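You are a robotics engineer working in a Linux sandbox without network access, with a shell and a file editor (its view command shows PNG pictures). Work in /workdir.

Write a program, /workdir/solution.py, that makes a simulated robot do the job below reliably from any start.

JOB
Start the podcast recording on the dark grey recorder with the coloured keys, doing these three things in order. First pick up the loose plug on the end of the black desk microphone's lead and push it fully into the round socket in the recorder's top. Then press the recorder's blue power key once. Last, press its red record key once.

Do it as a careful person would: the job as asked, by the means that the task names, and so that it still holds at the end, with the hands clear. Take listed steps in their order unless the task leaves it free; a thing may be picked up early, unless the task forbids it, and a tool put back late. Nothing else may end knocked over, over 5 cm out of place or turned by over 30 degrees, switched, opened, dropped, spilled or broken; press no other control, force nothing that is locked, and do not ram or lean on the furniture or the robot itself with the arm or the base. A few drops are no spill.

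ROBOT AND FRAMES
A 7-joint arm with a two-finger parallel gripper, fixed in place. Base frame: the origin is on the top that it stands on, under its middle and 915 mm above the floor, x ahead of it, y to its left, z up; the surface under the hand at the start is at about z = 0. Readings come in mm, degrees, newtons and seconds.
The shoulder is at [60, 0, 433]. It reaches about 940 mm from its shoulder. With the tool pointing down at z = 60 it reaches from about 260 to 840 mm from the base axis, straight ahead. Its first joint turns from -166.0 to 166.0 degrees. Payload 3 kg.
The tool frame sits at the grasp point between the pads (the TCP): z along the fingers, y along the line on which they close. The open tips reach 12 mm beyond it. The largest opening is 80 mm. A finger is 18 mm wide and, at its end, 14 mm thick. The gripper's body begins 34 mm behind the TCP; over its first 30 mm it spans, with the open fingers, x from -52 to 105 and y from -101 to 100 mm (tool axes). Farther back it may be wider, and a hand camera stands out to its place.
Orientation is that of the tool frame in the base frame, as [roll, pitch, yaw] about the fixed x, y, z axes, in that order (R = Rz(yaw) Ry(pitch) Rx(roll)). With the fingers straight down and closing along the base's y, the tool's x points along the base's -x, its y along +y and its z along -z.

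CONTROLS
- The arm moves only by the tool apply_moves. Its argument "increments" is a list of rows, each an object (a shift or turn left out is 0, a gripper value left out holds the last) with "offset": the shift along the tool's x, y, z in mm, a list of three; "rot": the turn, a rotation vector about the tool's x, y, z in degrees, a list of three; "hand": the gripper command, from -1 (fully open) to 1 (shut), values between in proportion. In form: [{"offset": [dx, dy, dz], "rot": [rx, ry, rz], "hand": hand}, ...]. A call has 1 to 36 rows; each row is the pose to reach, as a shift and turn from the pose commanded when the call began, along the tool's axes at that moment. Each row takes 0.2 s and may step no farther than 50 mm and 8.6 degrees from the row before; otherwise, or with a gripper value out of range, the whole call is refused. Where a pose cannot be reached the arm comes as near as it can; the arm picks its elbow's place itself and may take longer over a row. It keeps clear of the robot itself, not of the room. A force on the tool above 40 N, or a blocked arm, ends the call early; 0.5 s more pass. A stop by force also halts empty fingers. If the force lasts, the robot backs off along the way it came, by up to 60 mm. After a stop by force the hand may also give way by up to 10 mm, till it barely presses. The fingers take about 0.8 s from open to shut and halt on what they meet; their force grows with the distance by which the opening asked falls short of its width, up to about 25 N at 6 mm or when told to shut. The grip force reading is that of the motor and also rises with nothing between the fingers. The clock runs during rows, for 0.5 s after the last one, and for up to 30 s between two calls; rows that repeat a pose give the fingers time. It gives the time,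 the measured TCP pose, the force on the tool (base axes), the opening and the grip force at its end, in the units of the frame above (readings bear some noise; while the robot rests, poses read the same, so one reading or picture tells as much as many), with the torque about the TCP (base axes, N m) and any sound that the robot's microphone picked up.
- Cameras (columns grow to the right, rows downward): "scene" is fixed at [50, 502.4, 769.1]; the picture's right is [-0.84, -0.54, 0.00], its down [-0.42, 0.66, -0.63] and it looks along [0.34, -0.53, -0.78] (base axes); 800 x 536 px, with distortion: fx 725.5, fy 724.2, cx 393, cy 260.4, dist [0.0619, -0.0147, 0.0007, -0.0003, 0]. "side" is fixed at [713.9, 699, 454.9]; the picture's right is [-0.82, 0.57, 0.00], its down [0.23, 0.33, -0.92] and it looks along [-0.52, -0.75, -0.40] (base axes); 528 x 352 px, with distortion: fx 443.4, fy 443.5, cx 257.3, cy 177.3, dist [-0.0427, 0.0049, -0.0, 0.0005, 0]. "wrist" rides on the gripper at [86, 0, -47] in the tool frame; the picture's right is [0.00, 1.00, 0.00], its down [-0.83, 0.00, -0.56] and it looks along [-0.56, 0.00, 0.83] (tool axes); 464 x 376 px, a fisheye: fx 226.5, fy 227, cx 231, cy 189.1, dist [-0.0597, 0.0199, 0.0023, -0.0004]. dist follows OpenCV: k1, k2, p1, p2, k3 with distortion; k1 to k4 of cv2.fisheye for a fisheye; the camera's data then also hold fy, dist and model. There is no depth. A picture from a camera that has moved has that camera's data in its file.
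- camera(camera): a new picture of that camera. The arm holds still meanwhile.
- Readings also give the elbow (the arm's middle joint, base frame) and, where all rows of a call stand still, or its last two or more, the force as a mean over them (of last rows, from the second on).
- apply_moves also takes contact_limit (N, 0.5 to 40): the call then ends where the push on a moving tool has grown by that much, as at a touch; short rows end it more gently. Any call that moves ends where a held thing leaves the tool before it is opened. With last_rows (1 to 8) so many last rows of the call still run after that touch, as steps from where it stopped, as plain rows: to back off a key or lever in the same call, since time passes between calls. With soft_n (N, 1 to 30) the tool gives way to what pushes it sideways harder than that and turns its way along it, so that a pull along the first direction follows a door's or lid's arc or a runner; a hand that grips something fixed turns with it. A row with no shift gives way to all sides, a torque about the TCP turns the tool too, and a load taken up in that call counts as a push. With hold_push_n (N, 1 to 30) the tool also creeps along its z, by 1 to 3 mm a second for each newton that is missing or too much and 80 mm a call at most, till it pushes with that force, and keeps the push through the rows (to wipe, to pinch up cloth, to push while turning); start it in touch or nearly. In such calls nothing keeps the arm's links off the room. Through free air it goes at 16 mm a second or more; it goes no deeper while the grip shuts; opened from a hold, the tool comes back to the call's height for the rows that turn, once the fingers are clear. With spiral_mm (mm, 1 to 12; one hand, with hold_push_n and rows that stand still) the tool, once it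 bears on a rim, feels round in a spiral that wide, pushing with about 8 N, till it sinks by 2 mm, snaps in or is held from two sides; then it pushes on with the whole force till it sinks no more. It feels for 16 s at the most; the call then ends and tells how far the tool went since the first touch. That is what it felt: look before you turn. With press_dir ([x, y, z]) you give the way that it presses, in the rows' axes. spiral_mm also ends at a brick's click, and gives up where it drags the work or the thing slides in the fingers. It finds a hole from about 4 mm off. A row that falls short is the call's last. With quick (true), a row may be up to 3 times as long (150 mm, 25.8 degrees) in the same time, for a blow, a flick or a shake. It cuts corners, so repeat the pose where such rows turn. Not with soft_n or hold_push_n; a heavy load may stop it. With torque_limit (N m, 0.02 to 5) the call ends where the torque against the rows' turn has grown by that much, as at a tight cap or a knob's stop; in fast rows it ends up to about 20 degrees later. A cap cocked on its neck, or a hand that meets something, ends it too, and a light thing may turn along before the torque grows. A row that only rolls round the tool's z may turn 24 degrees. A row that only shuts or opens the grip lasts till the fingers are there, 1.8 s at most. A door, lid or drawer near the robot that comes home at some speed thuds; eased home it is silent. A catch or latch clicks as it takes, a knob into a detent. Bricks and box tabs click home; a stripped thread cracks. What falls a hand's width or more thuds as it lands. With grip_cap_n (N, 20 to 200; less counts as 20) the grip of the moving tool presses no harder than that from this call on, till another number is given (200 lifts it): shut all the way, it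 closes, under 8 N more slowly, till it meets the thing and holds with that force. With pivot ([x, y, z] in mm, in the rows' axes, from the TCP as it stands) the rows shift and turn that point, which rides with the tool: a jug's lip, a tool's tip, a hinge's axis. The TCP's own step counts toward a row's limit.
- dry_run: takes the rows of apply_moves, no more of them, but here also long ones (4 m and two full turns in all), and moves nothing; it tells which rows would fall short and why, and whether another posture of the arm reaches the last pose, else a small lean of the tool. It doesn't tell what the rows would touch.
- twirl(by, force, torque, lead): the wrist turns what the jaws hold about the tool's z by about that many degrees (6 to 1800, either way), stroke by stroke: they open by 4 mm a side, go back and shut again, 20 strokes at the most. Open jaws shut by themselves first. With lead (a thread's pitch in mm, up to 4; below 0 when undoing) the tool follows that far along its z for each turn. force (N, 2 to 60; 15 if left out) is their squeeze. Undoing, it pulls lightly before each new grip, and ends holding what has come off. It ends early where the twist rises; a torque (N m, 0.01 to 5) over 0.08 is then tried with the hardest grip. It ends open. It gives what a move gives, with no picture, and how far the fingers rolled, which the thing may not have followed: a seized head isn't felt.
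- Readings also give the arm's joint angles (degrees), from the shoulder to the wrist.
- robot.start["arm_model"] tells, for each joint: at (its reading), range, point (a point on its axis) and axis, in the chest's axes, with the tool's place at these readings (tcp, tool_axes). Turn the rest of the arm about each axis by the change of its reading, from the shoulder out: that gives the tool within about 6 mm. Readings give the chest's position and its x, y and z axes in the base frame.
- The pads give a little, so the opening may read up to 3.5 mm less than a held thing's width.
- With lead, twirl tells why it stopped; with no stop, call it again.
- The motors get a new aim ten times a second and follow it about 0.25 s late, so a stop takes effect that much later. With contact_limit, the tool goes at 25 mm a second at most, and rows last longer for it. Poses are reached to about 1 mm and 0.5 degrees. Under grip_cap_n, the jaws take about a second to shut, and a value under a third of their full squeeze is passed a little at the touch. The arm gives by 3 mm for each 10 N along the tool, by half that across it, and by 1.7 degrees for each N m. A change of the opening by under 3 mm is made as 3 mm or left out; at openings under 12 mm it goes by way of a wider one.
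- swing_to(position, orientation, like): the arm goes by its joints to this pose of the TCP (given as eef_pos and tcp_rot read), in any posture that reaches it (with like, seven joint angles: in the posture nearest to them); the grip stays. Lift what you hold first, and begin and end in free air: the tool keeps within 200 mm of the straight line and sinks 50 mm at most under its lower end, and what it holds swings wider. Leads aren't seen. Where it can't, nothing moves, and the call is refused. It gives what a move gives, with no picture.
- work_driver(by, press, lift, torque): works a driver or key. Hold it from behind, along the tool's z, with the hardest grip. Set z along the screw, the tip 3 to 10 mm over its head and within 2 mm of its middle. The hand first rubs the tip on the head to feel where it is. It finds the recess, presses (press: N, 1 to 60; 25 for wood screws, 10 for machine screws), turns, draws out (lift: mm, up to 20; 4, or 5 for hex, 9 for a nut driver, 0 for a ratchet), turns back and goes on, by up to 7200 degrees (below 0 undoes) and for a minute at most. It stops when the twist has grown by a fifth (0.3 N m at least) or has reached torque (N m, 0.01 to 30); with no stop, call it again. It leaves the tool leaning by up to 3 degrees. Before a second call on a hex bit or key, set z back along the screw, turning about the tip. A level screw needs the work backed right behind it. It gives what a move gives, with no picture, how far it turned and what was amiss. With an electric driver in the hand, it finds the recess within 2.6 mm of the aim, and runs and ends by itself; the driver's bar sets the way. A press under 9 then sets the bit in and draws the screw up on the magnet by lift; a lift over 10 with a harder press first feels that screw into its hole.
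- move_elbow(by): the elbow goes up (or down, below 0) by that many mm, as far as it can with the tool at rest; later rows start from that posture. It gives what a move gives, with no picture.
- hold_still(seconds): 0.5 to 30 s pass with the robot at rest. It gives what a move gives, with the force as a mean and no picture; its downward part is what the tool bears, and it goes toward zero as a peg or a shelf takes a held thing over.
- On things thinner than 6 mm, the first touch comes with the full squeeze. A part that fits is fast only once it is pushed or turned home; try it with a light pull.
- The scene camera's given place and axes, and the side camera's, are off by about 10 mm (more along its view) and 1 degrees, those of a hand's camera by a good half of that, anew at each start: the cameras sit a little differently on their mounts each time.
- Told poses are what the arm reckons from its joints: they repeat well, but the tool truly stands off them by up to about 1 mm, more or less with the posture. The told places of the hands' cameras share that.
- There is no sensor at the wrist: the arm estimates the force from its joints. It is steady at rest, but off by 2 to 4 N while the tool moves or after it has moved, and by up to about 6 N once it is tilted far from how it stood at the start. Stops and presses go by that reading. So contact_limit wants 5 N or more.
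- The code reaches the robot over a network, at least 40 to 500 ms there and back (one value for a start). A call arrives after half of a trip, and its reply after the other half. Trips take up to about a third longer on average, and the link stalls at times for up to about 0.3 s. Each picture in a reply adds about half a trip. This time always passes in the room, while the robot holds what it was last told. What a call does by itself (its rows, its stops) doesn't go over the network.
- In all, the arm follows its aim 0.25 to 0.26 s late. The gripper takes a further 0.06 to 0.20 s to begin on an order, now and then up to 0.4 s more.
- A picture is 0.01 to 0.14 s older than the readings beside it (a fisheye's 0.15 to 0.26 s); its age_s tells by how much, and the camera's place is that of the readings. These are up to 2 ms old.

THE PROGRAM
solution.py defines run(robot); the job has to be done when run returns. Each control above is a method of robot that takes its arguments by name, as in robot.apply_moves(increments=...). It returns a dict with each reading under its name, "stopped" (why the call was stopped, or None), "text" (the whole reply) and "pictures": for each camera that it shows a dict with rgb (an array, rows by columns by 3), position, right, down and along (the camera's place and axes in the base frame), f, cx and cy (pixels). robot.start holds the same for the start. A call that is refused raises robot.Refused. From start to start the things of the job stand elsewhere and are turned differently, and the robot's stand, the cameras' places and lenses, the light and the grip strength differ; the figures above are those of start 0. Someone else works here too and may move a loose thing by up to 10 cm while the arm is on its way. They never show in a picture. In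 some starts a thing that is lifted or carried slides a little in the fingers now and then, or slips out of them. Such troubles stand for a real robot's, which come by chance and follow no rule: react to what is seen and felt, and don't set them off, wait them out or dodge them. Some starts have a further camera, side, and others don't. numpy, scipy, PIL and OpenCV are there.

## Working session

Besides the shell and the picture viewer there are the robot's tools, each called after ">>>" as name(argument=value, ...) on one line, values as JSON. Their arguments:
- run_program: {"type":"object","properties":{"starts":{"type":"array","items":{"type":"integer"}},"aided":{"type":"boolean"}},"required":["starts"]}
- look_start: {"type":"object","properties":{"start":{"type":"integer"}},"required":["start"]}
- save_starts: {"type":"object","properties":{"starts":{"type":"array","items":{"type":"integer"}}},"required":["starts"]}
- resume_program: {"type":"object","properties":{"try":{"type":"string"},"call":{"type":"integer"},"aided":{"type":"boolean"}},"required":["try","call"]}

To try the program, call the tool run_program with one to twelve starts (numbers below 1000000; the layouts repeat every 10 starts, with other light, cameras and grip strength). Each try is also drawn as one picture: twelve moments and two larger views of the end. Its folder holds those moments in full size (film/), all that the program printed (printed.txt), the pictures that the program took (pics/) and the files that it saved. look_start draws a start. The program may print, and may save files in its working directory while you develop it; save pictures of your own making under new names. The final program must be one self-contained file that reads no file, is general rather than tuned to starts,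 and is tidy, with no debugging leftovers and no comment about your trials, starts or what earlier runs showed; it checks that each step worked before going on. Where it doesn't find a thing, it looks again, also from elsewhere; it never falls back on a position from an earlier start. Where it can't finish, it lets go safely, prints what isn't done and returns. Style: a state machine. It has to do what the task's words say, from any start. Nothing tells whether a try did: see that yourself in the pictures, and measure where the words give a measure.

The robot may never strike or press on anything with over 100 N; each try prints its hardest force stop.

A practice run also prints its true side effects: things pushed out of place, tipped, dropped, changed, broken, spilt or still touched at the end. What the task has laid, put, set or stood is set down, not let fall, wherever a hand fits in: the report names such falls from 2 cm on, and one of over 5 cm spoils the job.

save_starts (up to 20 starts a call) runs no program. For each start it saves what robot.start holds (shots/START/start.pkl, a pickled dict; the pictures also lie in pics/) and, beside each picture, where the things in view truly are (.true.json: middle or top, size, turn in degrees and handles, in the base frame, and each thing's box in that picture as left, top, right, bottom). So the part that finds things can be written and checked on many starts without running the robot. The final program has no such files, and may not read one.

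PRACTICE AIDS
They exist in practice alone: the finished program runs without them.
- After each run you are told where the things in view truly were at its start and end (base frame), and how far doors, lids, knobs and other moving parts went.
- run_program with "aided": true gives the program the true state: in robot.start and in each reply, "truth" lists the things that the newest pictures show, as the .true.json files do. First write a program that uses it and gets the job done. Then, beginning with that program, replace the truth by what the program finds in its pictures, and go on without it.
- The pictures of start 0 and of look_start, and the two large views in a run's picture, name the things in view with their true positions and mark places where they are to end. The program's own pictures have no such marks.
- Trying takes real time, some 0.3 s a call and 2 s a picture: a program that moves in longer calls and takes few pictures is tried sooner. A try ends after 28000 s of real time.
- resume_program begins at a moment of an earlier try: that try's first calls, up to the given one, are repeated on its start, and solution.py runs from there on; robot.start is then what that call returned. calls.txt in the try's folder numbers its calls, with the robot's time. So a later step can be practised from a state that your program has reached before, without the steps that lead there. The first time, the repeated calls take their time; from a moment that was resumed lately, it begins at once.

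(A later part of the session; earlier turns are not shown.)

```bash
cd /workdir && cat src/1_head.py && cat src/3_arm.py
```

```text
"""Plug the desk microphone into the podcast recorder, switch the recorder on and start recording.

Lengths are in mm and angles in degrees. A "heading" is the direction, seen from above, of the tool's
x axis, which is the side of the hand that carries the camera.
"""
import contextlib
import itertools
import math
from collections import Counter, defaultdict, namedtuple

import cv2
import numpy as np
from scipy.ndimage import gaussian_filter1d
from scipy.optimize import least_squares
from scipy.spatial.transform import Rotation

# The recorder in its own frame: x to the operator's right, y towards its back, z up from the desk.
RECORDER_HALF = np.array([125.0, 95.0])
PANEL_Z = 43.0
KEY_Z = 46.0
KEY_RADIUS = 12.0
KEYS = {"power": (95, -18), "record": (15, -60), "play": (95, -60), "erase": (15, -18), "stop": (55, -60)}
KEYS_MIDDLE = (55, -39, KEY_Z)
SOCKET = (-90, 55)
RIM_Z = 61.0
# The height of the plug's foot when it is pushed home, and when it only rests in the socket.
SEAT_Z = 45.0
LOOSE_Z = 54.0
FADERS = ((-90, -62), (-45, -62))
# Behind the recorder there is a row of bottles, and a shelf above them.
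BACK_ROW = 215.0
SHELF = ((-1000, 185, 440), (1000, 400, 700))

# Round bodies: places along their sides, as (height, radius, change of radius with height), and the
# height of a shoulder above which they look lighter.
Shape = namedtuple("Shape", "foot_radius stations shoulder", defaults=[None])
PLUG_RADIUS = 9.5
PLUG_LENGTH = 50.0
PLUG_SHOULDER = 35.0
PLUG = Shape(PLUG_RADIUS, [(h, PLUG_RADIUS, 0) for h in (3, 7, 11, 15, 20, 25, 30)]
             + [(h, PLUG_RADIUS - 0.3 * (h - PLUG_SHOULDER), -0.3) for h in (38, 42, 46)])
HELD_PLUG = Shape(9.3, [(h, 9.3, 0) for h in (2, 4, 6, 8, 10, 12, 14, 16)], PLUG_SHOULDER)
MICROPHONE = Shape(55, [(5, 55, 0), (45, 7.5, 0), (62, 7.5, 0), (100, 16, 0.2), (128, 21, 0.12),
                        (152, 24, 0.1), (195, 29, 0), (212, 29, 0)])
MICROPHONE_TOP = 237.0
LEAD_RADIUS = 3.0
LEAD_LENGTH = 500.0
# The lead leaves the microphone at its back. It pulls once the plug's top is LEASH away from LEAD_ROOT, which is
# given from the microphone's middle in the recorder's axes.
LEAD_ROOT = (-35, 80, 10)
LEASH = 400.0

# The robot. The wrist can't turn through the heading that is WRIST_GAP left of straight out from the shoulder.
SHOULDER = np.array([60.0, 0.0, 433.0])
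STAND = ((-220, -132, 0), (145, 215, 100))
WRIST_GAP = 45.0
WRIST_BEHIND, WRIST_ASIDE = 207.0, 88.0
WRIST_REACH = (235.0, 690.0)
FULL_OPENING = 80.0
GRIP_HEIGHT = 33.0
HANG = 65.0
TRAVEL_HEIGHTS = (170, 225, 285)
MOST_RISK = 30.0

UP = np.array([0.0, 0.0, 1.0])

Pose = namedtuple("Pose", "p R")
Plug = namedtuple("Plug", "foot axis quality")


# ---------------------------------------------------------------------------------------- geometry

def unit(v):
    return v / np.maximum(np.linalg.norm(v, axis=-1, keepdims=True), 1e-9)


def dot(a, b):
    return np.sum(a * b, axis=-1)


def turn(rotation_vector):
    return Rotation.from_rotvec(rotation_vector, degrees=True).as_matrix()


def turn_between(start, end):
    """The rotation vector, in the axes of start, that leads to end."""
    return Rotation.from_matrix(start.T @ end).as_rotvec(degrees=True)


def level(bearing):
    """The level unit vector with this bearing."""
    a = np.radians(bearing)
    return np.stack([np.cos(a), np.sin(a), np.zeros_like(a)], axis=-1)


def bearing_of(v):
    return math.degrees(math.atan2(v[1], v[0]))


def wrap(angle):
    return (angle + 180) % 360 - 180


def angle_between(a, b):
    return math.degrees(math.acos(np.clip(unit(a) @ unit(b), -1, 1)))


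def at_height(p, z):
    return np.array([p[0], p[1], z], float)


def hand_axes(heading, tilt=0.0):
    """Fingers down; a positive tilt raises the camera's side, so that the wrist leans away from it."""
    return turn([0, 0, heading]) @ np.diag([1.0, -1.0, -1.0]) @ turn([0, tilt, 0])


def box_distance(points, low, high):
    beyond = np.maximum(np.asarray(low) - points, points - np.asarray(high))
    return np.linalg.norm(np.maximum(beyond, 0), axis=-1) + np.minimum(beyond.max(axis=-1), 0)


def post_distance(points, place, low, high):
    nearest = np.c_[np.tile(place[:2], (len(points), 1)), np.clip(points[:, 2], low, high)]
    return np.linalg.norm(points - nearest, axis=-1)


class Recorder:
    """The recorder's place on the desk."""

    def __init__(self, x, y, yaw):
        self.origin = np.array([x, y, 0.0])
        self.yaw = yaw
        self.axes = turn([0, 0, yaw])

    def point(self, x, y, z):
        return self.origin + self.axes @ np.array([x, y, z], float)

    def local(self, points):
        return (points - self.origin) @ self.axes

    def key(self, name):
        return self.point(*KEYS[name], KEY_Z)

    def floor_under(self, points):
        """The height of what a thing at these places would rest on."""
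        on_top = np.all(np.abs(self.local(points)[..., :2]) < RECORDER_HALF, axis=-1)
        return np.where(on_top, PANEL_Z, 0.0)




# --------------------------------------------------------------------------------------------- arm

class Blocked(Exception):
    """A move that should have been free was cut short."""


class NoWay(Blocked):
    """A pose can't be reached, or not without touching things."""


def heading_and_lean(pose):
    """The pose's heading, counted within the range of the wrist's last joint, and the rest of its turn."""
    gap = bearing_of(pose.p - SHOULDER) + WRIST_GAP
    heading = gap + (bearing_of(pose.R[:, 1]) + 90 - gap) % 360
    return heading, turn_between(hand_axes(heading), pose.R)


def join(poses, step=35.0):
    """The rows that lead in straight lines from the first pose through the others."""
    path = []
    for start, end in zip(poses, poses[1:]):
        (h0, lean0), (h1, lean1) = heading_and_lean(start), heading_and_lean(end)
        if angle_between(start.R[:, 1], end.R[:, 1]) < 20:
            h1 = h0 + wrap(h1 - h0)
        swing = math.hypot(h1 - h0, np.linalg.norm(lean1 - lean0))
        count = math.ceil(max(np.linalg.norm(end.p - start.p) / step, swing / 7) - 0.02)
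        for share in np.linspace(0, 1, count + 1)[1:]:
            path.append(Pose(start.p + share * (end.p - start.p),
                             hand_axes(h0 + share * (h1 - h0)) @ turn(lean0 + share * (lean1 - lean0))))
    return path or [poses[-1]]


def shifted(pose, shift):
    return Pose(pose.p + shift, pose.R)


def turned_about(pose, point, rotation_vector):
    """The pose after a turn, given in its own axes, about a point."""
    axes = pose.R @ turn(rotation_vector)
    return Pose(point + axes @ ((pose.p - point) @ pose.R), axes)


def within_reach(pose, pivot=None):
    """The pose, leaned just so far that the wrist is neither too near to the shoulder nor too far from it."""
    out = unit((pose.p - SHOULDER) * [1, 1, 0])
    for lean in sorted(range(-30, 41), key=abs):
        leaned = turned_about(pose, pose.p if pivot is None else pivot, lean * np.cross(UP, out) @ pose.R)
        fingers = leaned.R[:, 2]
        wrist = leaned.p - WRIST_BEHIND * fingers - WRIST_ASIDE * unit(out - fingers * (out @ fingers))
        if WRIST_REACH[0] < np.linalg.norm(wrist - SHOULDER) < WRIST_REACH[1]:
            return leaned
    return pose


def grasp_pose(plug, toward, pitch, floor):
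    """The hand's pose with the plug between its pads, or None if there is no such pose.

    With no pitch the fingers point along the plug and the camera is on its side toward; with some, the wrist
    leans away from that side. The fingertips stay clear of the floor now and of the socket's rim later.
    """
    across = np.cross(toward, plug.axis)
    if np.linalg.norm(across) < 0.5:
        return None
    across = unit(across)
    axes = np.c_[np.cross(across, -plug.axis), across, -plug.axis] @ turn([0, pitch, 0])
    if axes[2, 2] > -0.7:
        return None
    crossing = plug.foot + GRIP_HEIGHT * plug.axis
    lowest_tip = crossing[2] + 12 * axes[2, 2] - 9 * abs(axes[2, 0])
    return Pose(crossing + max(floor + 2 - lowest_tip, 0) * axes[:, 2] / axes[2, 2], axes)


def raised(pose, height):
    """The pose over this one at a height, or the pose itself if it is about as high already."""
    return pose if pose.p[2] > height - 8 else within_reach(Pose(at_height(pose.p, height), pose.R))


class Arm:
    """The robot's moves and its latest readings."""

    def __init__(self, robot):
        self.robot = robot
        self.hand = -1.0
        self.sounds = []
        self.read(robot.start)

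    def read(self, reply):
        axes = Rotation.from_euler("xyz", reply["tcp_rot"], degrees=True).as_matrix()
        self.pose = Pose(np.array(reply["eef_pos"], float), axes)
        self.joints = np.array(reply["joint angles"], float)
        self.opening = reply["gripper_width"]
        if reply.get("heard"):
            self.sounds.append(str(reply["heard"]))

    def heard(self, sound, since):
        return any(sound in entry for entry in self.sounds[since:])

    def order(self, control, **arguments):
        """Use one of the robot's controls; returns why it stopped early, or None."""
        try:
            reply = control(**arguments)
        except self.robot.Refused as refusal:
            raise Blocked(refusal) from refusal
        self.read(reply)
        return reply["stopped"]

    def call(self, path, **options):
        """Go through the poses in one call; returns why it stopped early, or None."""
        rows = [{"offset": ((pose.p - self.pose.p) @ self.pose.R).tolist(),
                 "rot": turn_between(self.pose.R, pose.R).tolist(), "hand": self.hand} for pose in path]
        return self.order(self.robot.apply_moves, increments=rows, **options)

    def follow(self, path, tolerance=4.0, **options):
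        """Go along a path that should be free, and come to rest at its end."""
        for part in np.array_split(np.arange(len(path)), math.ceil(len(path) / 20)):
            rows = [path[i] for i in part]
            stop = self.call(rows + rows[-1:] * (2 if part[-1] == len(path) - 1 else 0), **options)
            if stop:
                raise Blocked(stop)
        if np.linalg.norm(self.pose.p - path[-1].p) > tolerance:
            stop = self.call(join([self.pose, path[-1]], 10) + path[-1:] * 2, **options)
            if stop:
                raise Blocked(stop)
            if np.linalg.norm(self.pose.p - path[-1].p) > 12:
                raise NoWay("a pose is out of reach")

    def move(self, *poses, step=35.0, **options):
        self.follow(join([self.pose, *poses], step), **options)

    def swing(self, goal, joints):
        """Go to a pose by the joints, ending in the given posture."""
        angles = Rotation.from_matrix(goal.R).as_euler("xyz", degrees=True)
        stop = self.order(self.robot.swing_to, position=goal.p.tolist(), orientation=angles.tolist(),
                          like=joints.tolist())
        if stop:
            raise Blocked(stop)

    def grip(self, opening):
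        hand = 1 - 2 * opening / FULL_OPENING
        if hand != self.hand:
            self.hand = hand
            self.call([self.pose] * 3)

    def holds_plug(self):
        return self.hand == 1 and abs(self.opening - 2 * PLUG_RADIUS + 1) < 3.5

    def holds_lead(self):
        return self.hand == 1 and 2 < self.opening and not self.holds_plug()


class Linkage:
    """The arm's kinematics, and its bulk as a set of spheres."""

    # Spheres in the tool's frame, as x, y, z and radius. Those of the fingers cover every opening.
    FINGERS = np.array([(0, y, -8, 22) for y in (-38, 0, 38)], float)
    HAND = np.array([(x, y, -44, 10) for x in (-20, 20) for y in (-91, -45, 0, 45, 91)]
                    + [(-42, 0, -44, 10), (60, 0, -44, 10), (95, -15, -44, 10), (95, 15, -44, 10), (72, 0, -68, 33),
                       (0, -66, -72, 35), (0, 66, -72, 35), (0, 0, -125, 52), (0, 0, -200, 55), (0, 0, -255, 50)],
                    float)

    def __init__(self, start):
        model = start["arm_model"]
        chest, axes = np.array(start["chest position"]), np.array(start["chest axes"])
        self.zero = np.array(model["at"])
        self.limits = np.array(model["range"]).T + [[2], [-2]]
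        self.points = chest + np.array(model["point"]) @ axes
        self.axes = unit(np.array(model["axis"]) @ axes)
        self.tool = Pose(chest + np.array(model["tcp"]) @ axes, (np.array(model["tool_axes"]) @ axes).T)

    def forward(self, joints):
        """The tool's pose, and a point on each joint's axis with its direction."""
        rotation, shift = np.eye(3), np.zeros(3)
        points, axes = [], []
        for point, axis, own in zip(self.points, self.axes, turn(self.axes * (joints - self.zero)[:, None])):
            points.append(rotation @ point + shift)
            axes.append(rotation @ axis)
            shift = shift + rotation @ (point - own @ point)
            rotation = rotation @ own
        return Pose(rotation @ self.tool.p + shift, rotation @ self.tool.R), np.array(points), np.array(axes)

    def track(self, joints, goal):
        """The joint angles that reach a nearby pose with least motion, and by how much they miss it."""
        for _ in range(10):
            tool, points, axes = self.forward(joints)
            miss = np.r_[(goal.p - tool.p) / 1000, np.radians(tool.R @ turn_between(tool.R, goal.R))]
            if np.linalg.norm(miss) < 1e-3:
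                break
            jacobian = np.r_[np.cross(axes, tool.p - points).T / 1000, axes.T]
            change = jacobian.T @ np.linalg.solve(jacobian @ jacobian.T + 4e-4 * np.eye(6), miss)
            joints = np.clip(joints + np.degrees(change) / max(1, 2 * np.abs(change).max()), *self.limits)
        return joints, 1000 * np.linalg.norm(miss)

    def track_all(self, joints, path):
        """The joint angles at the start of a path and at each of its poses, and the worst miss."""
        postures, worst = [joints], 0.0
        for pose in path:
            joints, miss = self.track(joints, pose)
            postures.append(joints)
            worst = max(worst, miss)
        return postures, worst

    def posture(self, goal):
        """The joint angles that reach a pose with the elbow up and the forearm little twisted, and their miss."""
        bearing = bearing_of(goal.p - SHOULDER)
        joints = np.array([bearing, 10, 0, 145, 0, 25, 180 + bearing - heading_and_lean(goal)[0]])
        for untwist in (1, 0.5, 0.7, 1):
            joints, miss = self.track(joints * [1, 1, untwist, 1, untwist, 1, 1], goal)
        return joints, miss

    def spheres(self, joints):
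        """The centres and radii of the spheres that make up the fingers, the hand and the forearm."""
        tool, points, axes = self.forward(joints)
        elbow, wrist, bulge = points[3], points[4], axes[5]
        forearm = [wrist + share * (elbow - wrist) + aside * bulge
                   for share, aside in ((0, 0), (0, 75), (0.2, 70), (0.4, 45), (0.6, 15), (0.8, 0))]
        hand = np.r_[self.FINGERS, self.HAND]
        return np.r_[tool.p + hand[:, :3] @ tool.R.T, forearm], np.r_[hand[:, 3], [57] * len(forearm)]


class Planner:
    """Chooses poses and ways that the arm can reach and that keep it clear of the things on the desk."""

    # The room wanted from the desk, the recorder and its knobs; from the robot's stand and column, the things at the
    # back and the microphone; and, while the plug is held, before its lead comes taut.
    MARGINS = np.array([4, 4, 8, 15, 15, 15, 35, 15])

    def __init__(self, arm, start):
        self.arm = arm
        self.linkage = Linkage(start)
        self.recorder = None
        # The recorder's place as first measured, which also tells where the back of the desk is.
        self.desk = None
        self.microphone = None
        self.leash = LEASH

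    def clearances(self, centres, radii):
        """Each sphere's distance from each thing, with the things in rows."""
        local, on_desk = self.recorder.local(centres), (self.desk or self.recorder).local(centres)
        knobs = [post_distance(local, place, 0, RIM_Z - 13) - 13 for place in (SOCKET, *FADERS)]
        microphone = (np.full(len(centres), 1000.0) if self.microphone is None
                      else post_distance(centres, self.microphone, 0, MICROPHONE_TOP - 25) - 29)
        return np.array([centres[:, 2], box_distance(local, [*-RECORDER_HALF, 0], [*RECORDER_HALF, KEY_Z]),
                         np.min(knobs, axis=0), box_distance(centres, *STAND),
                         post_distance(centres, SHOULDER, 0, SHOULDER[2]) - 80,
                         np.minimum(BACK_ROW - on_desk[:, 1], box_distance(on_desk, *SHELF)), microphone]) - radii

    def room_for(self, pose, opening):
        """How far the hand, with its fingers this far apart, would be from the nearest thing."""
        fingers = [(0, side * (opening / 2 + y), z, 8) for side in (-1, 1) for y, z in ((7, 4), (13, -18))]
        spheres = np.r_[fingers, self.linkage.HAND]
        return self.clearances(pose.p + spheres[:, :3] @ pose.R.T, spheres[:, 3]).min()

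    def gaps(self, joints):
        """The room that is left in a posture, in the order of MARGINS. The fingers may touch the desk and recorder."""
        centres, radii = self.linkage.spheres(joints)
        clearances = self.clearances(centres, radii)
        clearances[:3, :len(self.linkage.FINGERS)] = 1000
        stretch = 0
        if self.arm.holds_plug() or self.arm.holds_lead():
            stretch = np.linalg.norm(centres[1] + 9 * UP - self.microphone - self.desk.axes @ LEAD_ROOT)
        return np.append(clearances.min(axis=1), self.leash - stretch)

    def risk(self, postures, miss):
        """By how much, in all, the arm would lack room in these postures, miss its poses or twist its forearm."""
        gaps = np.array([self.gaps(joints) for joints in postures])
        cost = np.maximum(self.MARGINS - gaps, 0) + 5 * np.maximum(-gaps, 0)
        allowed = np.where(cost[0] > 0, 1.1 * cost[0] + 3, 0)
        twist = max(abs(postures[-1][4]) - 70, 0) / 8
        return np.maximum(cost.max(axis=0) - allowed, cost[-1]).sum() + 3 * max(miss - 2, 0) + twist

    def any_way(self, poses):
        """The risk of being at the last of the poses, however the arm gets there."""
        joints, miss = self.linkage.posture(poses[-1])
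        return self.risk([joints], miss), None

    def straight_way(self, poses):
        """The risk of going through the poses in straight lines, and that way."""
        return self.risk(*self.linkage.track_all(self.arm.joints, join([self.arm.pose, *poses]))), None

    def high_way(self, poses):
        """The least risky way to the first pose by rising, swinging and coming down; the rest go straight on."""
        ways = []
        for height in TRAVEL_HEIGHTS:
            leave, arrive = raised(self.arm.pose, height), raised(poses[0], height)
            rising, miss_up = self.linkage.track_all(self.arm.joints, join([self.arm.pose, leave]))
            joints, miss_over = self.linkage.posture(arrive)
            swinging = list(np.linspace(rising[-1], joints, 2 + int(np.abs(joints - rising[-1]).max() / 10)))
            sinking, miss_down = self.linkage.track_all(joints, join([arrive, *poses]))
            lowest = min(self.linkage.forward(posture)[0].p[2] for posture in swinging)
            risk = self.risk(rising + swinging + sinking, max(miss_up, miss_over, miss_down))
            ways.append((risk + max(TRAVEL_HEIGHTS[0] - 15 - lowest, 0), (leave, arrive, joints)))
            if ways[-1][0] < 1:
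                break
        return min(ways, key=lambda way: way[0])

    def choose(self, options, way_for):
        """The best of several options, each a drawback and a list of poses; returns its poses and its way."""
        best = (math.inf, None, None)
        for drawback, poses in sorted(options, key=lambda option: option[0]):
            if drawback >= best[0]:
                break
            risk, way = way_for(poses)
            if risk < MOST_RISK and drawback + risk < best[0]:
                best = (drawback + risk, poses, way)
        if best[1] is None:
            raise NoWay("there is no free way")
        return best[1:]

    def go_straight(self, options):
        """Go straight to the first pose of the best option if that is possible, else over everything."""
        try:
            poses, _ = self.choose(options, self.straight_way)
        except NoWay:
            return self.go(options)
        self.arm.move(poses[0], step=20)
        return poses

    def go(self, options):
        """Go over everything to the first pose of the best option, and return that option's poses."""
        poses, (leave, arrive, joints) = self.choose(options, self.high_way)
        if leave is not self.arm.pose:
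            self.arm.move(leave, step=25)
        self.arm.swing(arrive, joints)
        if arrive is not poses[0]:
            self.arm.move(poses[0], step=25)
        return poses


class Eyes:
    """The cameras, with what is known of their errors."""

    def __init__(self, robot, arm):
        self.robot, self.arm = robot, arm
        pictures = robot.start["pictures"]
        self.fixed = [name for name in pictures if name != "wrist"]
        camera = View("wrist", pictures["wrist"]).told
        self.mount = Pose((camera.p - arm.pose.p) @ arm.pose.R, arm.pose.R.T @ camera.R)
        self.errors = {}

    def view(self, camera, picture):
        view = View(camera, picture, self.mount if camera == "wrist" else None, self.arm.opening)
        view.correct(self.errors.get(camera, np.zeros(6)))
        return view

    def look(self, camera="wrist"):
        return self.view(camera, self.robot.camera(camera=camera)["pictures"][camera])

    def look_from_afar(self):
        return [self.look(camera) for camera in self.fixed]
```

```bash
cd /workdir && cat src/2_vision.py
```

```text
# ------------------------------------------------------------------------------------------ vision

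class View:
    """One picture with its camera; a hand camera's view also knows the tool's pose and opening."""

    def __init__(self, camera, picture, mount=None, opening=None):
        self.camera = camera
        self.lens = picture
        self.rgb = picture["rgb"].astype(np.float32)
        self.grey = self.rgb.mean(axis=2)
        self.shade = np.log(cv2.GaussianBlur(self.grey, (0, 0), 0.8) + 8)
        left, _, right = np.linalg.svd(np.array([picture["right"], picture["down"], picture["along"]]).T)
        self.told = Pose(np.array(picture["position"], float), left @ right)
        self.p, self.R = self.told
        self.opening = opening
        self.tool = None
        if mount is not None:
            tool_axes = self.told.R @ mount.R.T
            self.tool = Pose(self.told.p - tool_axes @ mount.p, tool_axes)

    def correct(self, error):
        """Allow for the camera's error on its mount: a shift and a turn in the camera's own axes."""
        self.p = self.told.p + self.told.R @ error[:3]
        self.R = self.told.R @ turn(error[3:])

    def project(self, points):
        x, y, z = np.moveaxis((points - self.p) @ self.R, -1, 0)
        k = self.lens.get("dist", np.zeros(5))
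        if self.lens.get("model") == "fisheye":
            r = np.maximum(np.hypot(x, y), 1e-9)
            angle = np.minimum(np.arctan2(r, z), 1.5)
            a2 = angle * angle
            scale = angle * (1 + a2 * (k[0] + a2 * (k[1] + a2 * (k[2] + a2 * k[3])))) / r
            u, v = x * scale, y * scale
        else:
            z = np.maximum(z, 1e-3)
            a, b = np.clip(x / z, -1.2, 1.2), np.clip(y / z, -1.2, 1.2)
            r2 = a * a + b * b
            scale = 1 + r2 * (k[0] + r2 * (k[1] + r2 * k[4]))
            u = a * scale + 2 * k[2] * a * b + k[3] * (r2 + 2 * a * a)
            v = b * scale + k[2] * (r2 + 2 * b * b) + 2 * k[3] * a * b
        focal_y = self.lens.get("fy", self.lens["f"])
        return np.stack([self.lens["f"] * u + self.lens["cx"], focal_y * v + self.lens["cy"]], axis=-1)

    def sample(self, image, points):
        """The image's values at these points in space."""
        pixels = self.project(points).astype(np.float32).reshape(-1, 2)
        count = len(pixels)
        block = np.resize(pixels, (count // 1024 + 1, 1024, 2))
        values = cv2.remap(image, block, None, cv2.INTER_LINEAR, borderMode=cv2.BORDER_REPLICATE)
        return values.reshape(-1, *image.shape[2:])[:count].reshape(points.shape[:-1] + image.shape[2:])

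    def sees(self, points):
        """Whether the points lie in the picture and, for a hand camera, not behind the hand."""
        rows, columns = self.grey.shape
        u, v = np.moveaxis(self.project(points), -1, 0)
        seen = (u > 3) & (u < columns - 4) & (v > 3) & (v < rows - 4)
        if self.lens.get("model") == "fisheye":
            seen &= np.hypot(u - self.lens["cx"], v - self.lens["cy"]) < 0.5 * columns - 12
        if self.tool is not None:
            eye = (self.p - self.tool.p) @ self.tool.R
            ray = (points - self.p) @ self.tool.R
            seen &= ray[..., 2] > -0.3 * ray[..., 0]
            for face_x in (9.0, -9.0):
                share = (face_x - eye[0]) / np.minimum(ray[..., 0], -1e-6)
                aside = np.abs(eye[1] + share * ray[..., 1]) - self.opening / 2
                ahead = eye[2] + share * ray[..., 2]
                seen &= ~((share < 1.15) & (ahead < 14) & (aside > -1.5) & (aside < 20 - 0.5 * ahead))
        return seen


def desk_grid(centre, half, step):
    steps = np.arange(-half, half + 1e-6, step)
    x, y = np.meshgrid(centre[0] + steps, centre[1] + steps)
    return np.stack([x, y, np.zeros_like(x)], axis=-1)


def peaks(score, spacing, count):
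    """The indices of the highest local maxima of a map, best first."""
    score = score.astype(np.float32)
    rows, columns = np.nonzero((score >= widen(score, spacing)) & (score > 0))
    found = []
    for i in np.argsort(-score[rows, columns]):
        if all(max(abs(rows[i] - r), abs(columns[i] - c)) > spacing for r, c in found):
            found.append((rows[i], columns[i]))
            if len(found) == count:
                break
    return found


def widen(score, cells):
    return cv2.dilate(score.astype(np.float32), np.ones((2 * cells + 1, 2 * cells + 1), np.uint8))


def spot_recorder(view, centre=(150, 0), half=900):
    """The recorder's rough place from the pattern of its four coloured keys, or None."""
    step = 3.0
    grid = desk_grid(centre, half, step) + KEY_Z * UP
    balance = np.median(view.rgb[view.grey > 20], axis=0)
    top = view.sample(view.rgb, grid) * (balance.mean() / balance).astype(np.float32)
    red, green, blue = np.moveaxis(top / (top.mean(axis=2, keepdims=True) + 25), -1, 0) * view.sees(grid)
    colours = {"power": np.minimum(blue - red, 2 * (blue - green)),
               "record": red - np.maximum(green, blue) - np.abs(green - blue),
               "play": 1.5 * (green - np.maximum(red, blue)),
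               "erase": np.minimum(red, green) - blue - 0.5 * np.abs(red - green)}
    maps, spots = {}, {}
    for name, colour in colours.items():
        colour = np.maximum(colour, 0).astype(np.float32)
        blob = cv2.GaussianBlur(colour, (0, 0), 7 / step) - cv2.GaussianBlur(colour, (0, 0), 20 / step)
        maps[name] = np.clip(widen(blob, 1) / 0.08, 0, 1) + 0.3 * np.clip(blob / 0.3, 0, 1)
        spots[name] = [grid[index][:2] for index in peaks(blob, 5, 8)]

    best_score, best = 3.0, None
    for first, second in itertools.combinations(colours, 2):
        span = np.subtract(KEYS[second], KEYS[first])
        for a, b in itertools.product(spots[first], spots[second]):
            if abs(np.linalg.norm(b - a) / np.linalg.norm(span) - 1) > 0.18:
                continue
            yaw = bearing_of(b - a) - bearing_of(span)
            middle = turn([0, 0, yaw])[:2, :2] @ np.add(KEYS[first], KEYS[second]) / 2
            guess = Recorder(*((a + b) / 2 - middle), yaw)
            cells = [np.clip(np.round((guess.key(name) - grid[0, 0])[1::-1] / step), 0, len(grid) - 1).astype(int)
                     for name in colours]
            score = sum(maps[name][tuple(cell)] for name, cell in zip(colours, cells))
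            if score > best_score:
                best_score, best = score, guess
    return best


def edge_along(profiles, offsets, sigma):
    """The place and steepness of the steepest rise in each profile."""
    spacing = offsets[1] - offsets[0]
    slope = gaussian_filter1d(profiles, sigma / spacing, axis=-1, order=1, mode="nearest") / spacing
    index = slope.argmax(axis=-1)
    steepness = slope.max(axis=-1)
    near = np.abs(offsets - offsets[index][:, None]) < 3 * sigma
    weight = np.maximum(slope - 0.6 * steepness[:, None], 0) * near
    place = (weight * offsets).sum(axis=-1) / (weight.sum(axis=-1) + 1e-9)
    return place, np.where((index > 1) & (index < len(offsets) - 2), steepness, 0)


def measure_keys(view, recorder):
    """The pixel at the middle of each key whose round edge shows well."""
    spokes = level(np.arange(0, 360, 7.5))
    vividness = 2 * view.rgb.max(axis=2) - view.rgb.min(axis=2)
    pixels = {}
    for name in KEYS:
        centre = recorder.key(name)
        if not view.sees(centre + KEY_RADIUS * spokes).all():
            continue
        share = 0
        for reach in (6, 3, 2):
            offsets = np.arange(-reach, reach + 0.01, 0.2)
            profiles = view.sample(vividness, centre + spokes[:, None] * (KEY_RADIUS + offsets)[:, None])
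            place, steepness = edge_along(-profiles, offsets, 0.5)
            good = steepness > max(0.4 * np.median(steepness), 2)
            if good.sum() < 20:
                share = 0
                break
            edge = (spokes * (KEY_RADIUS + place)[:, None])[good, :2]
            fit = least_squares(lambda c: np.linalg.norm(edge - c[:2], axis=1) - c[2], [0, 0, KEY_RADIUS],
                                loss="cauchy", f_scale=0.4)
            centre = centre + [fit.x[0], fit.x[1], 0]
            share = np.sum(np.abs(fit.fun) < 0.7) / len(spokes) if abs(fit.x[2] - KEY_RADIUS) < 1.2 else 0
        if share > 0.55:
            pixels[name] = view.project(centre)
    return pixels


def fit_recorder(sightings, recorder, errors, cameras=()):
    """Fit the recorder's place to sighted keys, and with it the mounting errors of the named cameras.

    Returns the recorder, all cameras' errors, and the largest mean misfit of a view in pixels.
    """
    def unpack(x):
        fitted = dict(errors, **{name: x[4 + 6 * i:10 + 6 * i] for i, name in enumerate(cameras)})
        return Recorder(*x[:3]), fitted

    def misfits(x):
        place, fitted = unpack(x)
        for view, pixels in sightings:
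            view.correct(fitted.get(view.camera, np.zeros(6)))
            keys = np.array([place.key(name) for name in pixels]) + (x[3] - 0.5) * UP
            yield view.project(keys) - np.array(list(pixels.values()))

    def residuals(x):
        spreads = [[5] * 3 + [0.6] * 3 if name == "wrist" else [12] * 3 + [1] * 3 for name in cameras]
        prior = x[3:] / np.concatenate([[0.4], *spreads])
        return np.concatenate([m.ravel() / 0.3 for m in misfits(x)] + [prior])

    start = np.concatenate([recorder.origin[:2], [recorder.yaw, 0], np.zeros(6 * len(cameras))])
    x = least_squares(residuals, least_squares(residuals, start).x, loss="soft_l1", f_scale=2).x
    return (*unpack(x), max(np.linalg.norm(m, axis=1).mean() for m in misfits(x)))


def outline(eye, shape, feet, axes):
    """Points on a round body's outline as seen from the eye, for many poses at once.

    Returns the points, their outward directions across the line of sight, the places on the axis
    that they belong to, and whether each exists. The order is left side, right side, foot, shoulder.
    """
    feet, axes = feet[..., None, :], axes[..., None, :]
    height, radius, slope = np.array(shape.stations, float).T
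    above = dot(eye - feet, axes)
    across = eye - feet - above[..., None] * axes
    toward = unit(across)
    side = np.cross(axes, toward)
    cosine = (radius + slope * (above - height)) / np.linalg.norm(across, axis=-1)
    exists = np.abs(cosine) < 0.9
    cosine = np.clip(cosine, -0.9, 0.9)[..., None]
    spine = feet + height[:, None] * axes
    points, normals = [], []
    for sign in (1, -1):
        radial = cosine * toward + sign * np.sqrt(1 - cosine ** 2) * side
        points.append(spine + radius[:, None] * radial)
        normals.append(unit(radial - slope[:, None] * axes))
    spines, exist = [spine, spine], [exists, exists]
    arc = np.radians(np.linspace(-60, 60, 9))[:, None]
    radial = np.sign(above)[..., None] * np.cos(arc) * toward + np.sin(arc) * side
    for rise, outward in [(0, radial - axes)] + ([(shape.shoulder, axes)] if shape.shoulder else []):
        rim = feet + rise * axes + shape.foot_radius * radial
        normal = unit(np.cross(np.cross(axes, radial), rim - eye))
        points.append(rim)
        normals.append(normal * np.sign(dot(normal, outward))[..., None])
        spines.append(rim - 4 * normals[-1])
        exist.append(np.ones(rim.shape[:-1], bool))
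    return (*(np.concatenate(part, axis=-2) for part in (points, normals, spines)), np.concatenate(exist, axis=-1))


def contrast(view, points, shade):
    """How much lighter than the shade the picture is at these points, up to 1."""
    return np.clip((view.sample(view.shade, points) - shade) / 0.45, -0.3, 1)


def darkness(view, shape, feet, axes, margin):
    """How well a dark body in each pose explains the picture, from 0 to 1."""
    points, normals, spines, exists = outline(view.p, shape, feet, np.broadcast_to(axes, feet.shape))
    outside = points + margin * normals
    inside = (2 * view.sample(view.shade, points - margin * normals) + view.sample(view.shade, spines)) / 3
    seen = exists & view.sees(outside)
    lighter = contrast(view, outside, inside) * seen
    count = len(shape.stations)
    parts = np.stack([lighter[..., part].sum(axis=-1) / np.maximum(seen[..., part].sum(axis=-1), 5)
                      for part in (slice(count), slice(count, 2 * count), slice(2 * count, None))])
    return np.maximum(0.5 * (parts.mean(axis=0) + parts.min(axis=0)), 0)


def find_microphone(views, recorder, centre, half):
    """The likeliest middle of the microphone's base within a square of the desk, and how well it shows there."""
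    grid = desk_grid(centre, half, 8)
    inner, outer = (grid[..., None, :] + (MICROPHONE.foot_radius + margin) * level(np.arange(0, 360, 20.0)) + 3 * UP
                    for margin in (-9, 9))
    total = 0
    for view in views:
        round_base = np.maximum((contrast(view, outer, view.sample(view.shade, inner)) * view.sees(outer)).mean(-1), 0)
        for score in (round_base, darkness(view, MICROPHONE, grid, UP, 6)):
            total = total + (0.77 * widen(score, 1) + 0.23 * score) ** 2
    local = recorder.local(grid)
    total *= (box_distance(local[..., :2], -RECORDER_HALF, RECORDER_HALF) > 35) & (local[..., 1] < BACK_ROW)
    return grid.reshape(-1, 3)[total.argmax()], total.max()


def resting_axes():
    """The directions that a resting plug may have, in three lists: standing, leaning on its lead, and lying."""
    def cone(tilt, count):
        return list(turn(tilt * level(np.arange(count) * 360 / count)) @ UP)

    return [UP] + cone(28, 8), cone(62, 18), cone(90, 24)


def plug_candidates(views, recorder, microphone, centre, half, axes, count):
    """The likeliest poses of a plug with one of these directions on the desk or the recorder, best first."""
    grid = desk_grid(centre, half, 4)
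    grid[..., 2] = recorder.floor_under(grid)
    out = (grid - microphone) * [1, 1, 0]
    distance = np.linalg.norm(out, axis=-1)
    free = (distance > MICROPHONE.foot_radius + 15) & (distance < LEAD_LENGTH) & (box_distance(grid, *STAND) > 10)
    free &= dot(out, unit(recorder.origin - microphone)) > -0.2 * distance
    local = recorder.local(grid)
    free &= (np.linalg.norm(local[..., :2] - SOCKET, axis=-1) > 14) & (local[..., 1] < BACK_ROW)
    middles, ring = grid + 12 * UP, 30 * level(np.arange(0, 360, 45.0))
    free &= sum((np.median(view.sample(view.shade, middles[..., None, :] + ring), axis=-1)
                 - view.sample(view.shade, middles) > 0.12) & view.sees(middles)
                for view in views) >= (len(views) + 1) // 3
    totals = np.zeros((len(axes), *free.shape))
    feet = [grid + rest_height(axis) * UP - 20 * axis * [1, 1, 0] for axis in axes]
    for total, axis, foot in zip(totals, axes, feet):
        for view in views:
            seen = free & view.sees(middles)
            score = np.zeros(free.shape)
            score[seen] = darkness(view, PLUG, foot[seen], axis, 3.5)
            doubt = 0.05 if axis is UP else 0.12
            evidence = (score if view.tool is not None else widen(score, 1)) ** 3 - doubt * seen
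            total += evidence / (1 if view.tool is not None else sum(other.camera == view.camera for other in views))
    best, which = totals.max(axis=0), totals.argmax(axis=0)
    return [Plug(feet[which[index]][index], axes[which[index]], best[index]) for index in peaks(best, 6, count)]


def rest_height(axis):
    """How high the middle of the plug's foot is when its rim touches the ground."""
    return PLUG_RADIUS * np.hypot(axis[..., 0], axis[..., 1])


def refine_guess(views, recorder, guess):
    """The resting pose near a guess in which a dark body explains the views best."""
    steps = np.array(list(itertools.product((-1, 0, 1), repeat=4)), float)
    foot, axis = guess.foot, guess.axis
    for size in (4, 4, 3, 2, 1.5):
        axes = turn(3 * size * steps[:, 2:] @ np.linalg.svd(axis[None])[2][1:]) @ axis
        feet = foot + size * steps[:, :2] @ np.eye(3)[:2] + 20 * (axis - axes)
        feet[:, 2] = recorder.floor_under(guess.foot) + rest_height(axes)
        scores = sum(darkness(view, PLUG, feet, axes, 1.5 + size / 3) for view in views) - (axes[:, 2] < -0.1)
        foot, axis = feet[scores.argmax()], axes[scores.argmax()]
    return Plug(foot, axis, scores.max())


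def fit_plug(views, shape, guess, prior, reaches):
    """Fit the plug's outline to the edges in the views; prior(foot, axis) gives further residuals."""
    foot, axis = guess.foot, guess.axis
    quality = 0.0
    for reach in reaches:
        offsets = np.arange(-reach - 0.6, reach + 0.61, 0.15)
        anchors, normals, edges, visible = [], [], [], 0
        for view in views:
            points, normal, _, exists = outline(view.p, shape, foot, axis)
            along = np.cross(normal, unit(points - view.p))
            lines = points[:, None] + normal[:, None] * offsets[:, None]
            profiles = np.mean([view.sample(view.grey, lines + s * along[:, None]) for s in (-1, 0, 1)], axis=0)
            pixel = np.linalg.norm(foot - view.p) / view.lens["f"]
            place, steepness = edge_along(profiles, offsets, max(0.4, 0.8 * pixel))
            seen = exists & view.sees(points + normal)
            good = seen & (steepness * max(pixel, 0.6) > 0.035 * (profiles.mean(axis=1) + 10))
            visible += seen.sum()
            anchors.append(points[good])
            normals.append(normal[good])
            edges.append(place[good])
        anchors, normals, edges = map(np.concatenate, (anchors, normals, edges))
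        if len(edges) < 6:
            return Plug(foot, axis, 0.0)
        swings = np.linalg.svd(axis[None])[2][1:]

        def residuals(x):
            rotation = turn(x[3:] @ swings)
            moved = foot + x[:3] + (anchors - foot) @ rotation.T
            return np.concatenate([(dot(moved - anchors, normals) - edges) / 0.3, prior(foot + x[:3], rotation @ axis)])

        def loss(squares):
            robust = np.arange(len(squares)) < len(edges)
            z = squares * robust / reach
            value = np.where(robust, reach * np.log1p(z), squares)
            return np.array([value, 1 / (1 + z), robust / -reach / (1 + z) ** 2])

        fit = least_squares(residuals, np.zeros(5), loss=loss, max_nfev=20)
        foot, axis = foot + fit.x[:3], turn(fit.x[3:] @ swings) @ axis
        quality = np.sum(np.abs(fit.fun[:len(edges)]) < 2.5) / max(visible, 14 * len(views))
    return Plug(foot, axis, quality)


def fit_resting_plug(views, guess, recorder):
    """The pose of a plug whose foot touches the desk or the recorder."""
    floor = recorder.floor_under(guess.foot)

    def prior(foot, axis):
        return np.concatenate([[(foot[2] - floor - rest_height(axis)) / 1.0], (axis - guess.axis) / 0.3])

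    return fit_plug(views, PLUG, guess, prior, (5, 3, 2, 1.5, 1.5))


def fit_held_plug(view, grip):
    """The pose of the plug between the pads, in the tool's frame; grip is how it sat there before."""
    tool = view.tool
    options = np.meshgrid(np.arange(-27, 28, 3), np.arange(-9, 9.1, 1), np.arange(-4, 10, 1.0), (-1, 0, 1))
    swing, aside, slide, across = (option.ravel() for option in options)
    pitch = np.radians(pitch_of(grip) + swing)
    axes = np.stack([np.sin(pitch), 0 * pitch, -np.cos(pitch)], axis=-1)
    pivot = (grip.foot + 26 * grip.axis) * [1, 0, 1]
    feet = pivot + np.c_[aside, across, 0 * aside] - (26 + slide[:, None]) * axes
    points, normals, _, _ = outline(view.p, HELD_PLUG, tool.p + feet @ tool.R.T, axes @ tool.R.T)
    rise = view.sample(view.shade, points + 0.8 * normals) - view.sample(view.shade, points - 0.8 * normals)
    score = np.mean(np.minimum(np.where(rise > 0, rise, -0.5 * rise), 0.2) / 0.2, axis=1)
    score -= 0.015 * ((aside / 5) ** 2 + (slide / 3) ** 2 + (swing / 12) ** 2)
    best = score.argmax()

    def prior(foot, axis):
        foot, axis = (foot - tool.p) @ tool.R, axis @ tool.R
        shift = foot + 26 * axis - pivot
        return np.concatenate([[axis[1] / 0.02], shift / [4, 1, 1.3], (axis - grip.axis) / 0.2])

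    guess = Plug(tool.p + tool.R @ feet[best], tool.R @ axes[best], 0)
    plug = fit_plug([view], HELD_PLUG, guess, prior, (1.2, 1, 1))
    return Plug((plug.foot - tool.p) @ tool.R, plug.axis @ tool.R, plug.quality)


def pitch_of(grip):
    """By how much a held plug's top leans towards the hand's camera."""
    return math.degrees(math.atan2(grip.axis[0], -grip.axis[2]))


def socket_filled(view, recorder):
    """Whether a dark body in the socket hides the far side of its bright rim."""
    mouth = recorder.point(*SOCKET, RIM_Z)
    spokes = level(bearing_of(mouth - view.p) + np.arange(-12, 13, 6.0))
    far_rim = view.sample(view.shade, mouth + spokes[:, None] * np.arange(7, 15.1, 1)[:, None]).max(axis=1)
    panel = view.sample(view.shade, recorder.point(*SOCKET, PANEL_Z) + 30 * level(np.arange(0, 360, 20.0)))
    return np.median(far_rim) < np.median(panel) - 0.05


def ridge(view, points, tangents):
    """How much each point looks like a piece of lead that runs along its tangent, from 0 to 1."""
    across = unit(np.cross(tangents, points - view.p)) * (LEAD_RADIUS + 3.5)
    beside = np.minimum(view.sample(view.shade, points + across), view.sample(view.shade, points - across))
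    return np.clip((beside - view.sample(view.shade, points)) / 0.3, 0, 1) * view.sees(points)


def trace_lead(views, plug, recorder, length):
    """Follow the lead from the plug's top; returns points 4 mm apart and how well they show, from 0 to 1."""
    spokes = level(np.arange(0, 360, 45.0))[:, :2]
    bends = np.r_[[[0, 0]], 0.1 * spokes, 0.25 * spokes, 0.45 * spokes]
    paths, tangents, scores = (plug.foot + PLUG_LENGTH * plug.axis)[None, None], plug.axis[None], np.zeros(1)
    for _ in range(length // 4):
        side = unit(np.cross(tangents, [0.6, 0.7, 0.39]))
        bent = unit(tangents[:, None] + bends @ np.stack([side, np.cross(tangents, side)], axis=1)).reshape(-1, 3)
        parent = np.repeat(np.arange(len(paths)), len(bends))
        points = paths[parent, -1] + 4 * bent
        gain = np.mean([ridge(view, points, bent) for view in views], axis=0)
        gain -= 1.5 * np.tile(dot(bends, bends), len(paths)) + (points[:, 2] < recorder.floor_under(points))
        total = scores[parent] + gain
        order = np.argsort(-total)
        _, distinct = np.unique(np.round(np.c_[points / 1.5, bent / 0.15])[order], axis=0, return_index=True)
        keep = order[np.sort(distinct)[:400]]
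        paths = np.concatenate([paths[parent[keep]], points[keep, None]], axis=1)
        tangents, scores = bent[keep], total[keep]
    return paths[0], scores[0] / (length // 4)


def measure_plug(views, recorder, microphone, centre):
    """How surely there is a plug near a place, from 0 to 2, and its pose."""
    best = (0.0, None)
    for axes, count in zip(resting_axes(), (2, 3, 5)):
        for guess in plug_candidates(views, recorder, microphone, centre, 130, axes, count):
            plug = fit_resting_plug(views, refine_guess(views, recorder, guess), recorder)
            score = plug.quality + 0.5 * np.mean([darkness(view, PLUG, plug.foot, plug.axis, 2) for view in views])
            if score + 0.5 > best[0]:
                score += 0.5 * trace_lead(views, plug, recorder, 100)[1]
                best = max(best, (score, plug), key=lambda entry: entry[0])
    return best


def middle_of(plug):
    return plug.foot + PLUG_LENGTH / 2 * plug.axis


def lead_bearings(plug, lead):
    """The bearings at which the lead bends away from a standing plug: close by, and where it has come down."""
    out = (lead - plug.foot) - np.outer((lead - plug.foot) @ plug.axis, plug.axis)
    distance = np.linalg.norm(out, axis=1)
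    return [bearing_of(out[np.argmax(distance >= min(reach, distance.max()))]) for reach in (18, 60)]
```

```bash
cd /workdir && cat dev/harness.py dev/exp.py dev/exp3.py; cat t13.py; ls runs; cat ed.py
```

```text
# ---- dev harness
import pickle, time, functools, traceback
_LOG = []
class _Proxy:
    def __init__(s, r):
        s._r = r; s.Refused = r.Refused
        s.start = {k: v for k, v in r.start.items() if k != 'truth'}
        _LOG.append(dict(kind='start', reply=r.start))
    def __getattr__(s, n):
        f = getattr(s._r, n)
        def g(**kw):
            rep = f(**kw)
            _LOG.append(dict(kind=n, args=kw, reply=rep, state=_STATE[0], opening=_JOB[0].arm.opening))
            return {k: v for k, v in rep.items() if k != 'truth'}
        return g
_STATE = [None]; _JOB = [None]
def _plain(v):
    if isinstance(v, Recorder): return ('rec', *v.origin[:2], v.yaw)
    if isinstance(v, tuple): return tuple(_plain(x) for x in v)
    if isinstance(v, list): return [_plain(x) for x in v]
    if isinstance(v, dict): return {k: _plain(x) for k, x in v.items() if isinstance(k, str)}
    if isinstance(v, (int, float, str, np.ndarray, np.generic, type(None))): return v
    return None
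def _wrap(name):
    f = getattr(Job, name)
    @functools.wraps(f)
    def g(self):
        _STATE[0] = name; t = time.process_time(); res = 'exc'
        try:
            nxt = f(self); res = getattr(nxt, '__name__', None); return nxt
        except Exception as e:
            res = 'exc ' + repr(e); raise
        finally:
            d = _plain(dict(self.__dict__)); d.update(rec=_plain(self.recorder), mic=self.microphone, errors=dict(self.eyes.errors))
            _LOG.append(dict(kind='state', name=name, next=res, job=d, cpu=time.process_time() - t))
    setattr(Job, name, g)
import inspect as _inspect
for _n, _f in list(vars(Job).items()):
    if callable(_f) and _n not in ('run', '__init__') and _f.__code__.co_argcount == 1 and _n not in _HELPERS: _wrap(_n)
def run(robot):
    try:
        _JOB[0] = Job(_Proxy(robot)); _JOB[0].run()
    except Exception: traceback.print_exc()
    finally: pickle.dump(_LOG, open('log.pkl', 'wb'))

# ---- practice experiment: let go of the plug during the first lifts, to exercise the recovery
_follow = Arm.follow
_DROP = [0, None]
def follow(self, path, *a, **k):
    if _DROP[1] is None: _DROP[1] = np.random.default_rng(int(self.robot.start['pictures']['scene']['rgb'].sum()))
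    if _DROP[0] < 4 and _STATE[0] in ('lift', 'carry') and self.holds_plug():
        if len(_DROP) < 3: _DROP.append(_DROP[1].uniform(40, 115))
        n = next((i + 1 for i, p in enumerate(path) if p.p[2] > _DROP[2]), None)
        if n:
            _DROP[0] += 1; z = _DROP.pop()
            _follow(self, path[:n], *a, **k)
            self.grip(40); self.grip(0)
            raise Blocked('let go at z%.0f' % path[n - 1].p[2])
    return _follow(self, path, *a, **k)
Arm.follow = follow

# ---- practice experiment: let go of the plug in the socket's mouth
_push = Job.push_home; _ONCE = []
def push_home(self, spiral):
    if not _ONCE:
        _ONCE.append(1)
        self.arm.call([shifted(self.arm.pose, -d * UP) for d in np.arange(1, 11.1, 1)], contact_limit=6)
        self.arm.grip(40); self.arm.grip(39); self.arm.move(shifted(self.arm.pose, 25 * UP), step=8); self.arm.grip(0)
        return False
    return _push(self, spiral)
Job.push_home = push_home
# offline: kinematic fake robot to exercise planner on all layouts
exec(open("rep.py").read().split("if __name__")[0]); exec(open('src/4_job.py').read())
class Fake:
    class Refused(Exception): pass
    def __init__(s,st): s.start=st; s.K=Linkage(st); s.q=np.array(st['joint angles']); s.pose=pose_of(st); s.w=80; s.log=[]
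    def rep(s):
        P=s.K.forward(s.q)[0]; s.pose=P
        return {'eef_pos':P.p,'tcp_rot':Rotation.from_matrix(P.R).as_euler('xyz',degrees=True),'joint angles':s.q,'gripper_width':s.w,'stopped':None}
    def apply_moves(s,increments,**k):
        P=s.pose; pr=np.zeros(3); po=np.zeros(3); assert len(increments)<=36
        for r in increments:
            assert np.linalg.norm(r['offset']-po)<50 and np.linalg.norm(turn_between(turn(pr),turn(r['rot'])))<8.6; po=np.array(r['offset']); pr=r['rot']
            s.q,m=s.K.track(s.q,Pose(P.p+P.R@r['offset'],P.R@turn(r['rot']))); s.w=max(18.4,(1-r['hand'])*40)
        return s.rep()
    def swing_to(s,position,orientation,like): s.q=np.array(like); return s.rep()
    def camera(s,camera): return {'pictures':s.start['pictures']}
darkness=lambda *a:1; socket_filled=lambda *a:True
for n in map(int,sys.argv[1:]):
    L=getlog('runs/005_start20' if n==20 else str(n)); R=Fake(L[0]['reply']); J=Job(R); j=[e for e in L if e['kind']=='state' and e['name']=='survey'][-1]['job']
    J.planner.desk=J.planner.recorder=rec=Recorder(*j['rec'][1:]); J.planner.microphone=j['mic']; out=[]
    och=J.planner.choose
    def ch(options,way_for):
        t=time.process_time(); poses,way=och(options,way_for); d=[o[0] for o in options if o[1] is poses][0]-min(o[0] for o in options)
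        out.append('%.0f/%.0f'%(d,way_for(poses)[0])+('(%.1fs)'%(time.process_time()-t) if time.process_time()-t>1.5 else '')); return poses,way
    J.planner.choose=ch
    try:
        J.arm.move(within_reach(Pose(rec.point(0,-110,max(J.arm.pose.p[2],275)),J.arm.pose.R)))
        for point, heading, distance, tilt in (*J.OVERVIEWS,*J.CLOSE_VIEWS): J.look_at(rec.point(*point),rec.yaw+heading,distance,tilt)
        c=np.array(things(L[0]['reply'])['microphone plug']['centre']); tw=bearing_of(J.microphone-c); out.append('|insp')
        for h,d,t in ((bearing_of(SHOULDER - c), 220, 30), (tw - 50, 190, 0), (tw + 40, 190, 0)): J.look_at(c,h,d,t)
        jj=[e['job'] for e in L if e['kind']=='state' and e['name']=='grasp']; J.plug,J.lead=(Plug(*jj[0]['plug']),jj[0]['lead']) if jj and 'lead' in jj[0] else (Plug(c-25*UP,UP,1),c+np.outer(np.arange(0,100,4),level(tw))); out.append('|grasp'); J.grasp(); out.append("pitch%.0f lih%.0f h%.0f q5 %.0f"%(pitch_of(J.grip),J.lead_in_hand,wrap(heading_and_lean(J.arm.pose)[0]-rec.yaw),J.arm.joints[4]))
        fit_held_plug=lambda v,g:g; J.lift(); out.append('|carry'); J.carry(); out.append('|ins'); J.track_recorder=lambda v:False; J.microphone_moved=lambda v:0; J.insert(); J.leave_plug(); out.append('|check'); J.check()
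        for k in ('power','record'): J.visits[getattr(J,'press_'+k)]=1; out.append('|'+k); J.press(k)
        J.finish()
    except Blocked as e: out.append(repr(e))
    print(n,' '.join(out))
002_start0
003_start0
004_start1
004_start3
004_start5
004_start6
004_start8
004_start9
005_start20
006_start20
007_start21
007_start22
007_start23
007_start24
007_start25
007_start26
007_start27
007_start28
007_start29
008_start10
009_start31
009_start32
009_start33
009_start34
009_start35
009_start37
010_start40
010_start42
010_start44
010_start45
010_start46
010_start47
010_start48
010_start49
011_start50
011_start51
011_start53
011_start56
012_start52
012_start54
012_start55
012_start57
012_start58
012_start59
012_start60
012_start61
012_start63
012_start66
013_start70
013_start71
013_start72
013_start73
013_start74
013_start75
014_start76
014_start77
014_start78
014_start79
014_start82
014_start84
015_start83
015_start85
015_start87
015_start88
015_start92
016_start100
016_start101
016_start102
016_start103
016_start104
016_start105
016_start106
016_start107
016_start108
016_start109
017_start110
017_start113
017_start115
017_start117
017_start118
018_start100
019_start100
020_start100
021_start120
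021_start122
021_start125
class F:
    def __init__(s,n): s.p={'1':'src/1_head.py','2':'src/2_vision.py','3':'src/3_arm.py','4':'src/4_job.py'}[str(n)]; s.s=open(s.p).read()
    def rep(s,a,b):
        assert s.s.count(a)==1,(a,s.s.count(a)); s.s=s.s.replace(a,b); open(s.p,'w').write(s.s)
    def between(s,a,b,new):
        "replace from the start of a up to (not including) b"
        assert s.s.count(a)==1,(a,s.s.count(a)); i=s.s.index(a); j=s.s.index(b,i+1); s.s=s.s[:i]+new+s.s[j:]; open(s.p,'w').write(s.s)
```

```bash
cd /workdir && cat sm2.py; cat st.py; python3 st.py 120 | head -120
```

```text
# compact state summary
import subprocess,sys,re
for s in sys.argv[1:]:
    t=subprocess.run(['python3','sm.py',s],capture_output=True,text=True); t=t.stdout+t.stderr[-300:]
    t=re.sub(r' +',' ',t); t=re.sub(r'foot\[[^\]]*\] ','',t); t=re.sub(r"EXC (Blocked|NoWay)\('([^\]]{0,22})[^\]]*",r'!\2',t)
    t=t.replace('find_recorder ','').replace('survey find ','S ').replace('inspect','I').replace('recover','R').replace('grasp','G').replace('tilt','t').replace('pitch','p').replace('head','h').replace('[ ','[')
    print(t[:2600])
exec(open("rep.py").read().split("if __name__")[0])
L=getlog(sys.argv[1]); print(' '.join('%d:%s'%(i,e['name'][:4]) for i,e in enumerate(L) if e['kind']=='state' and (len(sys.argv)<3 or int(sys.argv[2])<=i<=int(sys.argv[3]))))
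2:find 17:surv 18:find 32:insp 42:gras 45:lift 48:carr 51:aim 59:inse 61:reco 69:set_ 84:surv 85:find 97:insp 112:insp 122:gras 125:lift 128:carr 131:aim 132:inse 140:set_ 156:surv 157:find 171:insp 180:gras 182:reco 198:surv 199:find 213:insp 223:gras 226:lift 229:carr 232:aim 233:inse 241:set_ 257:surv 258:find 272:insp 282:gras 285:lift 289:carr 293:aim 296:aim 297:inse 306:set_ 322:surv 323:find 335:insp 347:insp 355:insp 366:insp 367:insp 382:surv 397:surv 412:surv 427:surv 428:find 435:insp 444:insp 454:insp 464:insp 473:insp 480:insp 481:insp 496:surv 511:surv 512:find 520:insp 527:insp 537:insp 547:insp 548:insp 563:surv 564:find 575:insp 584:insp 591:insp 592:insp 607:surv 608:find 620:insp 621:insp 631:insp 632:insp 633:insp 648:surv 649:find 658:insp 667:insp 674:insp 675:insp 677:give
```

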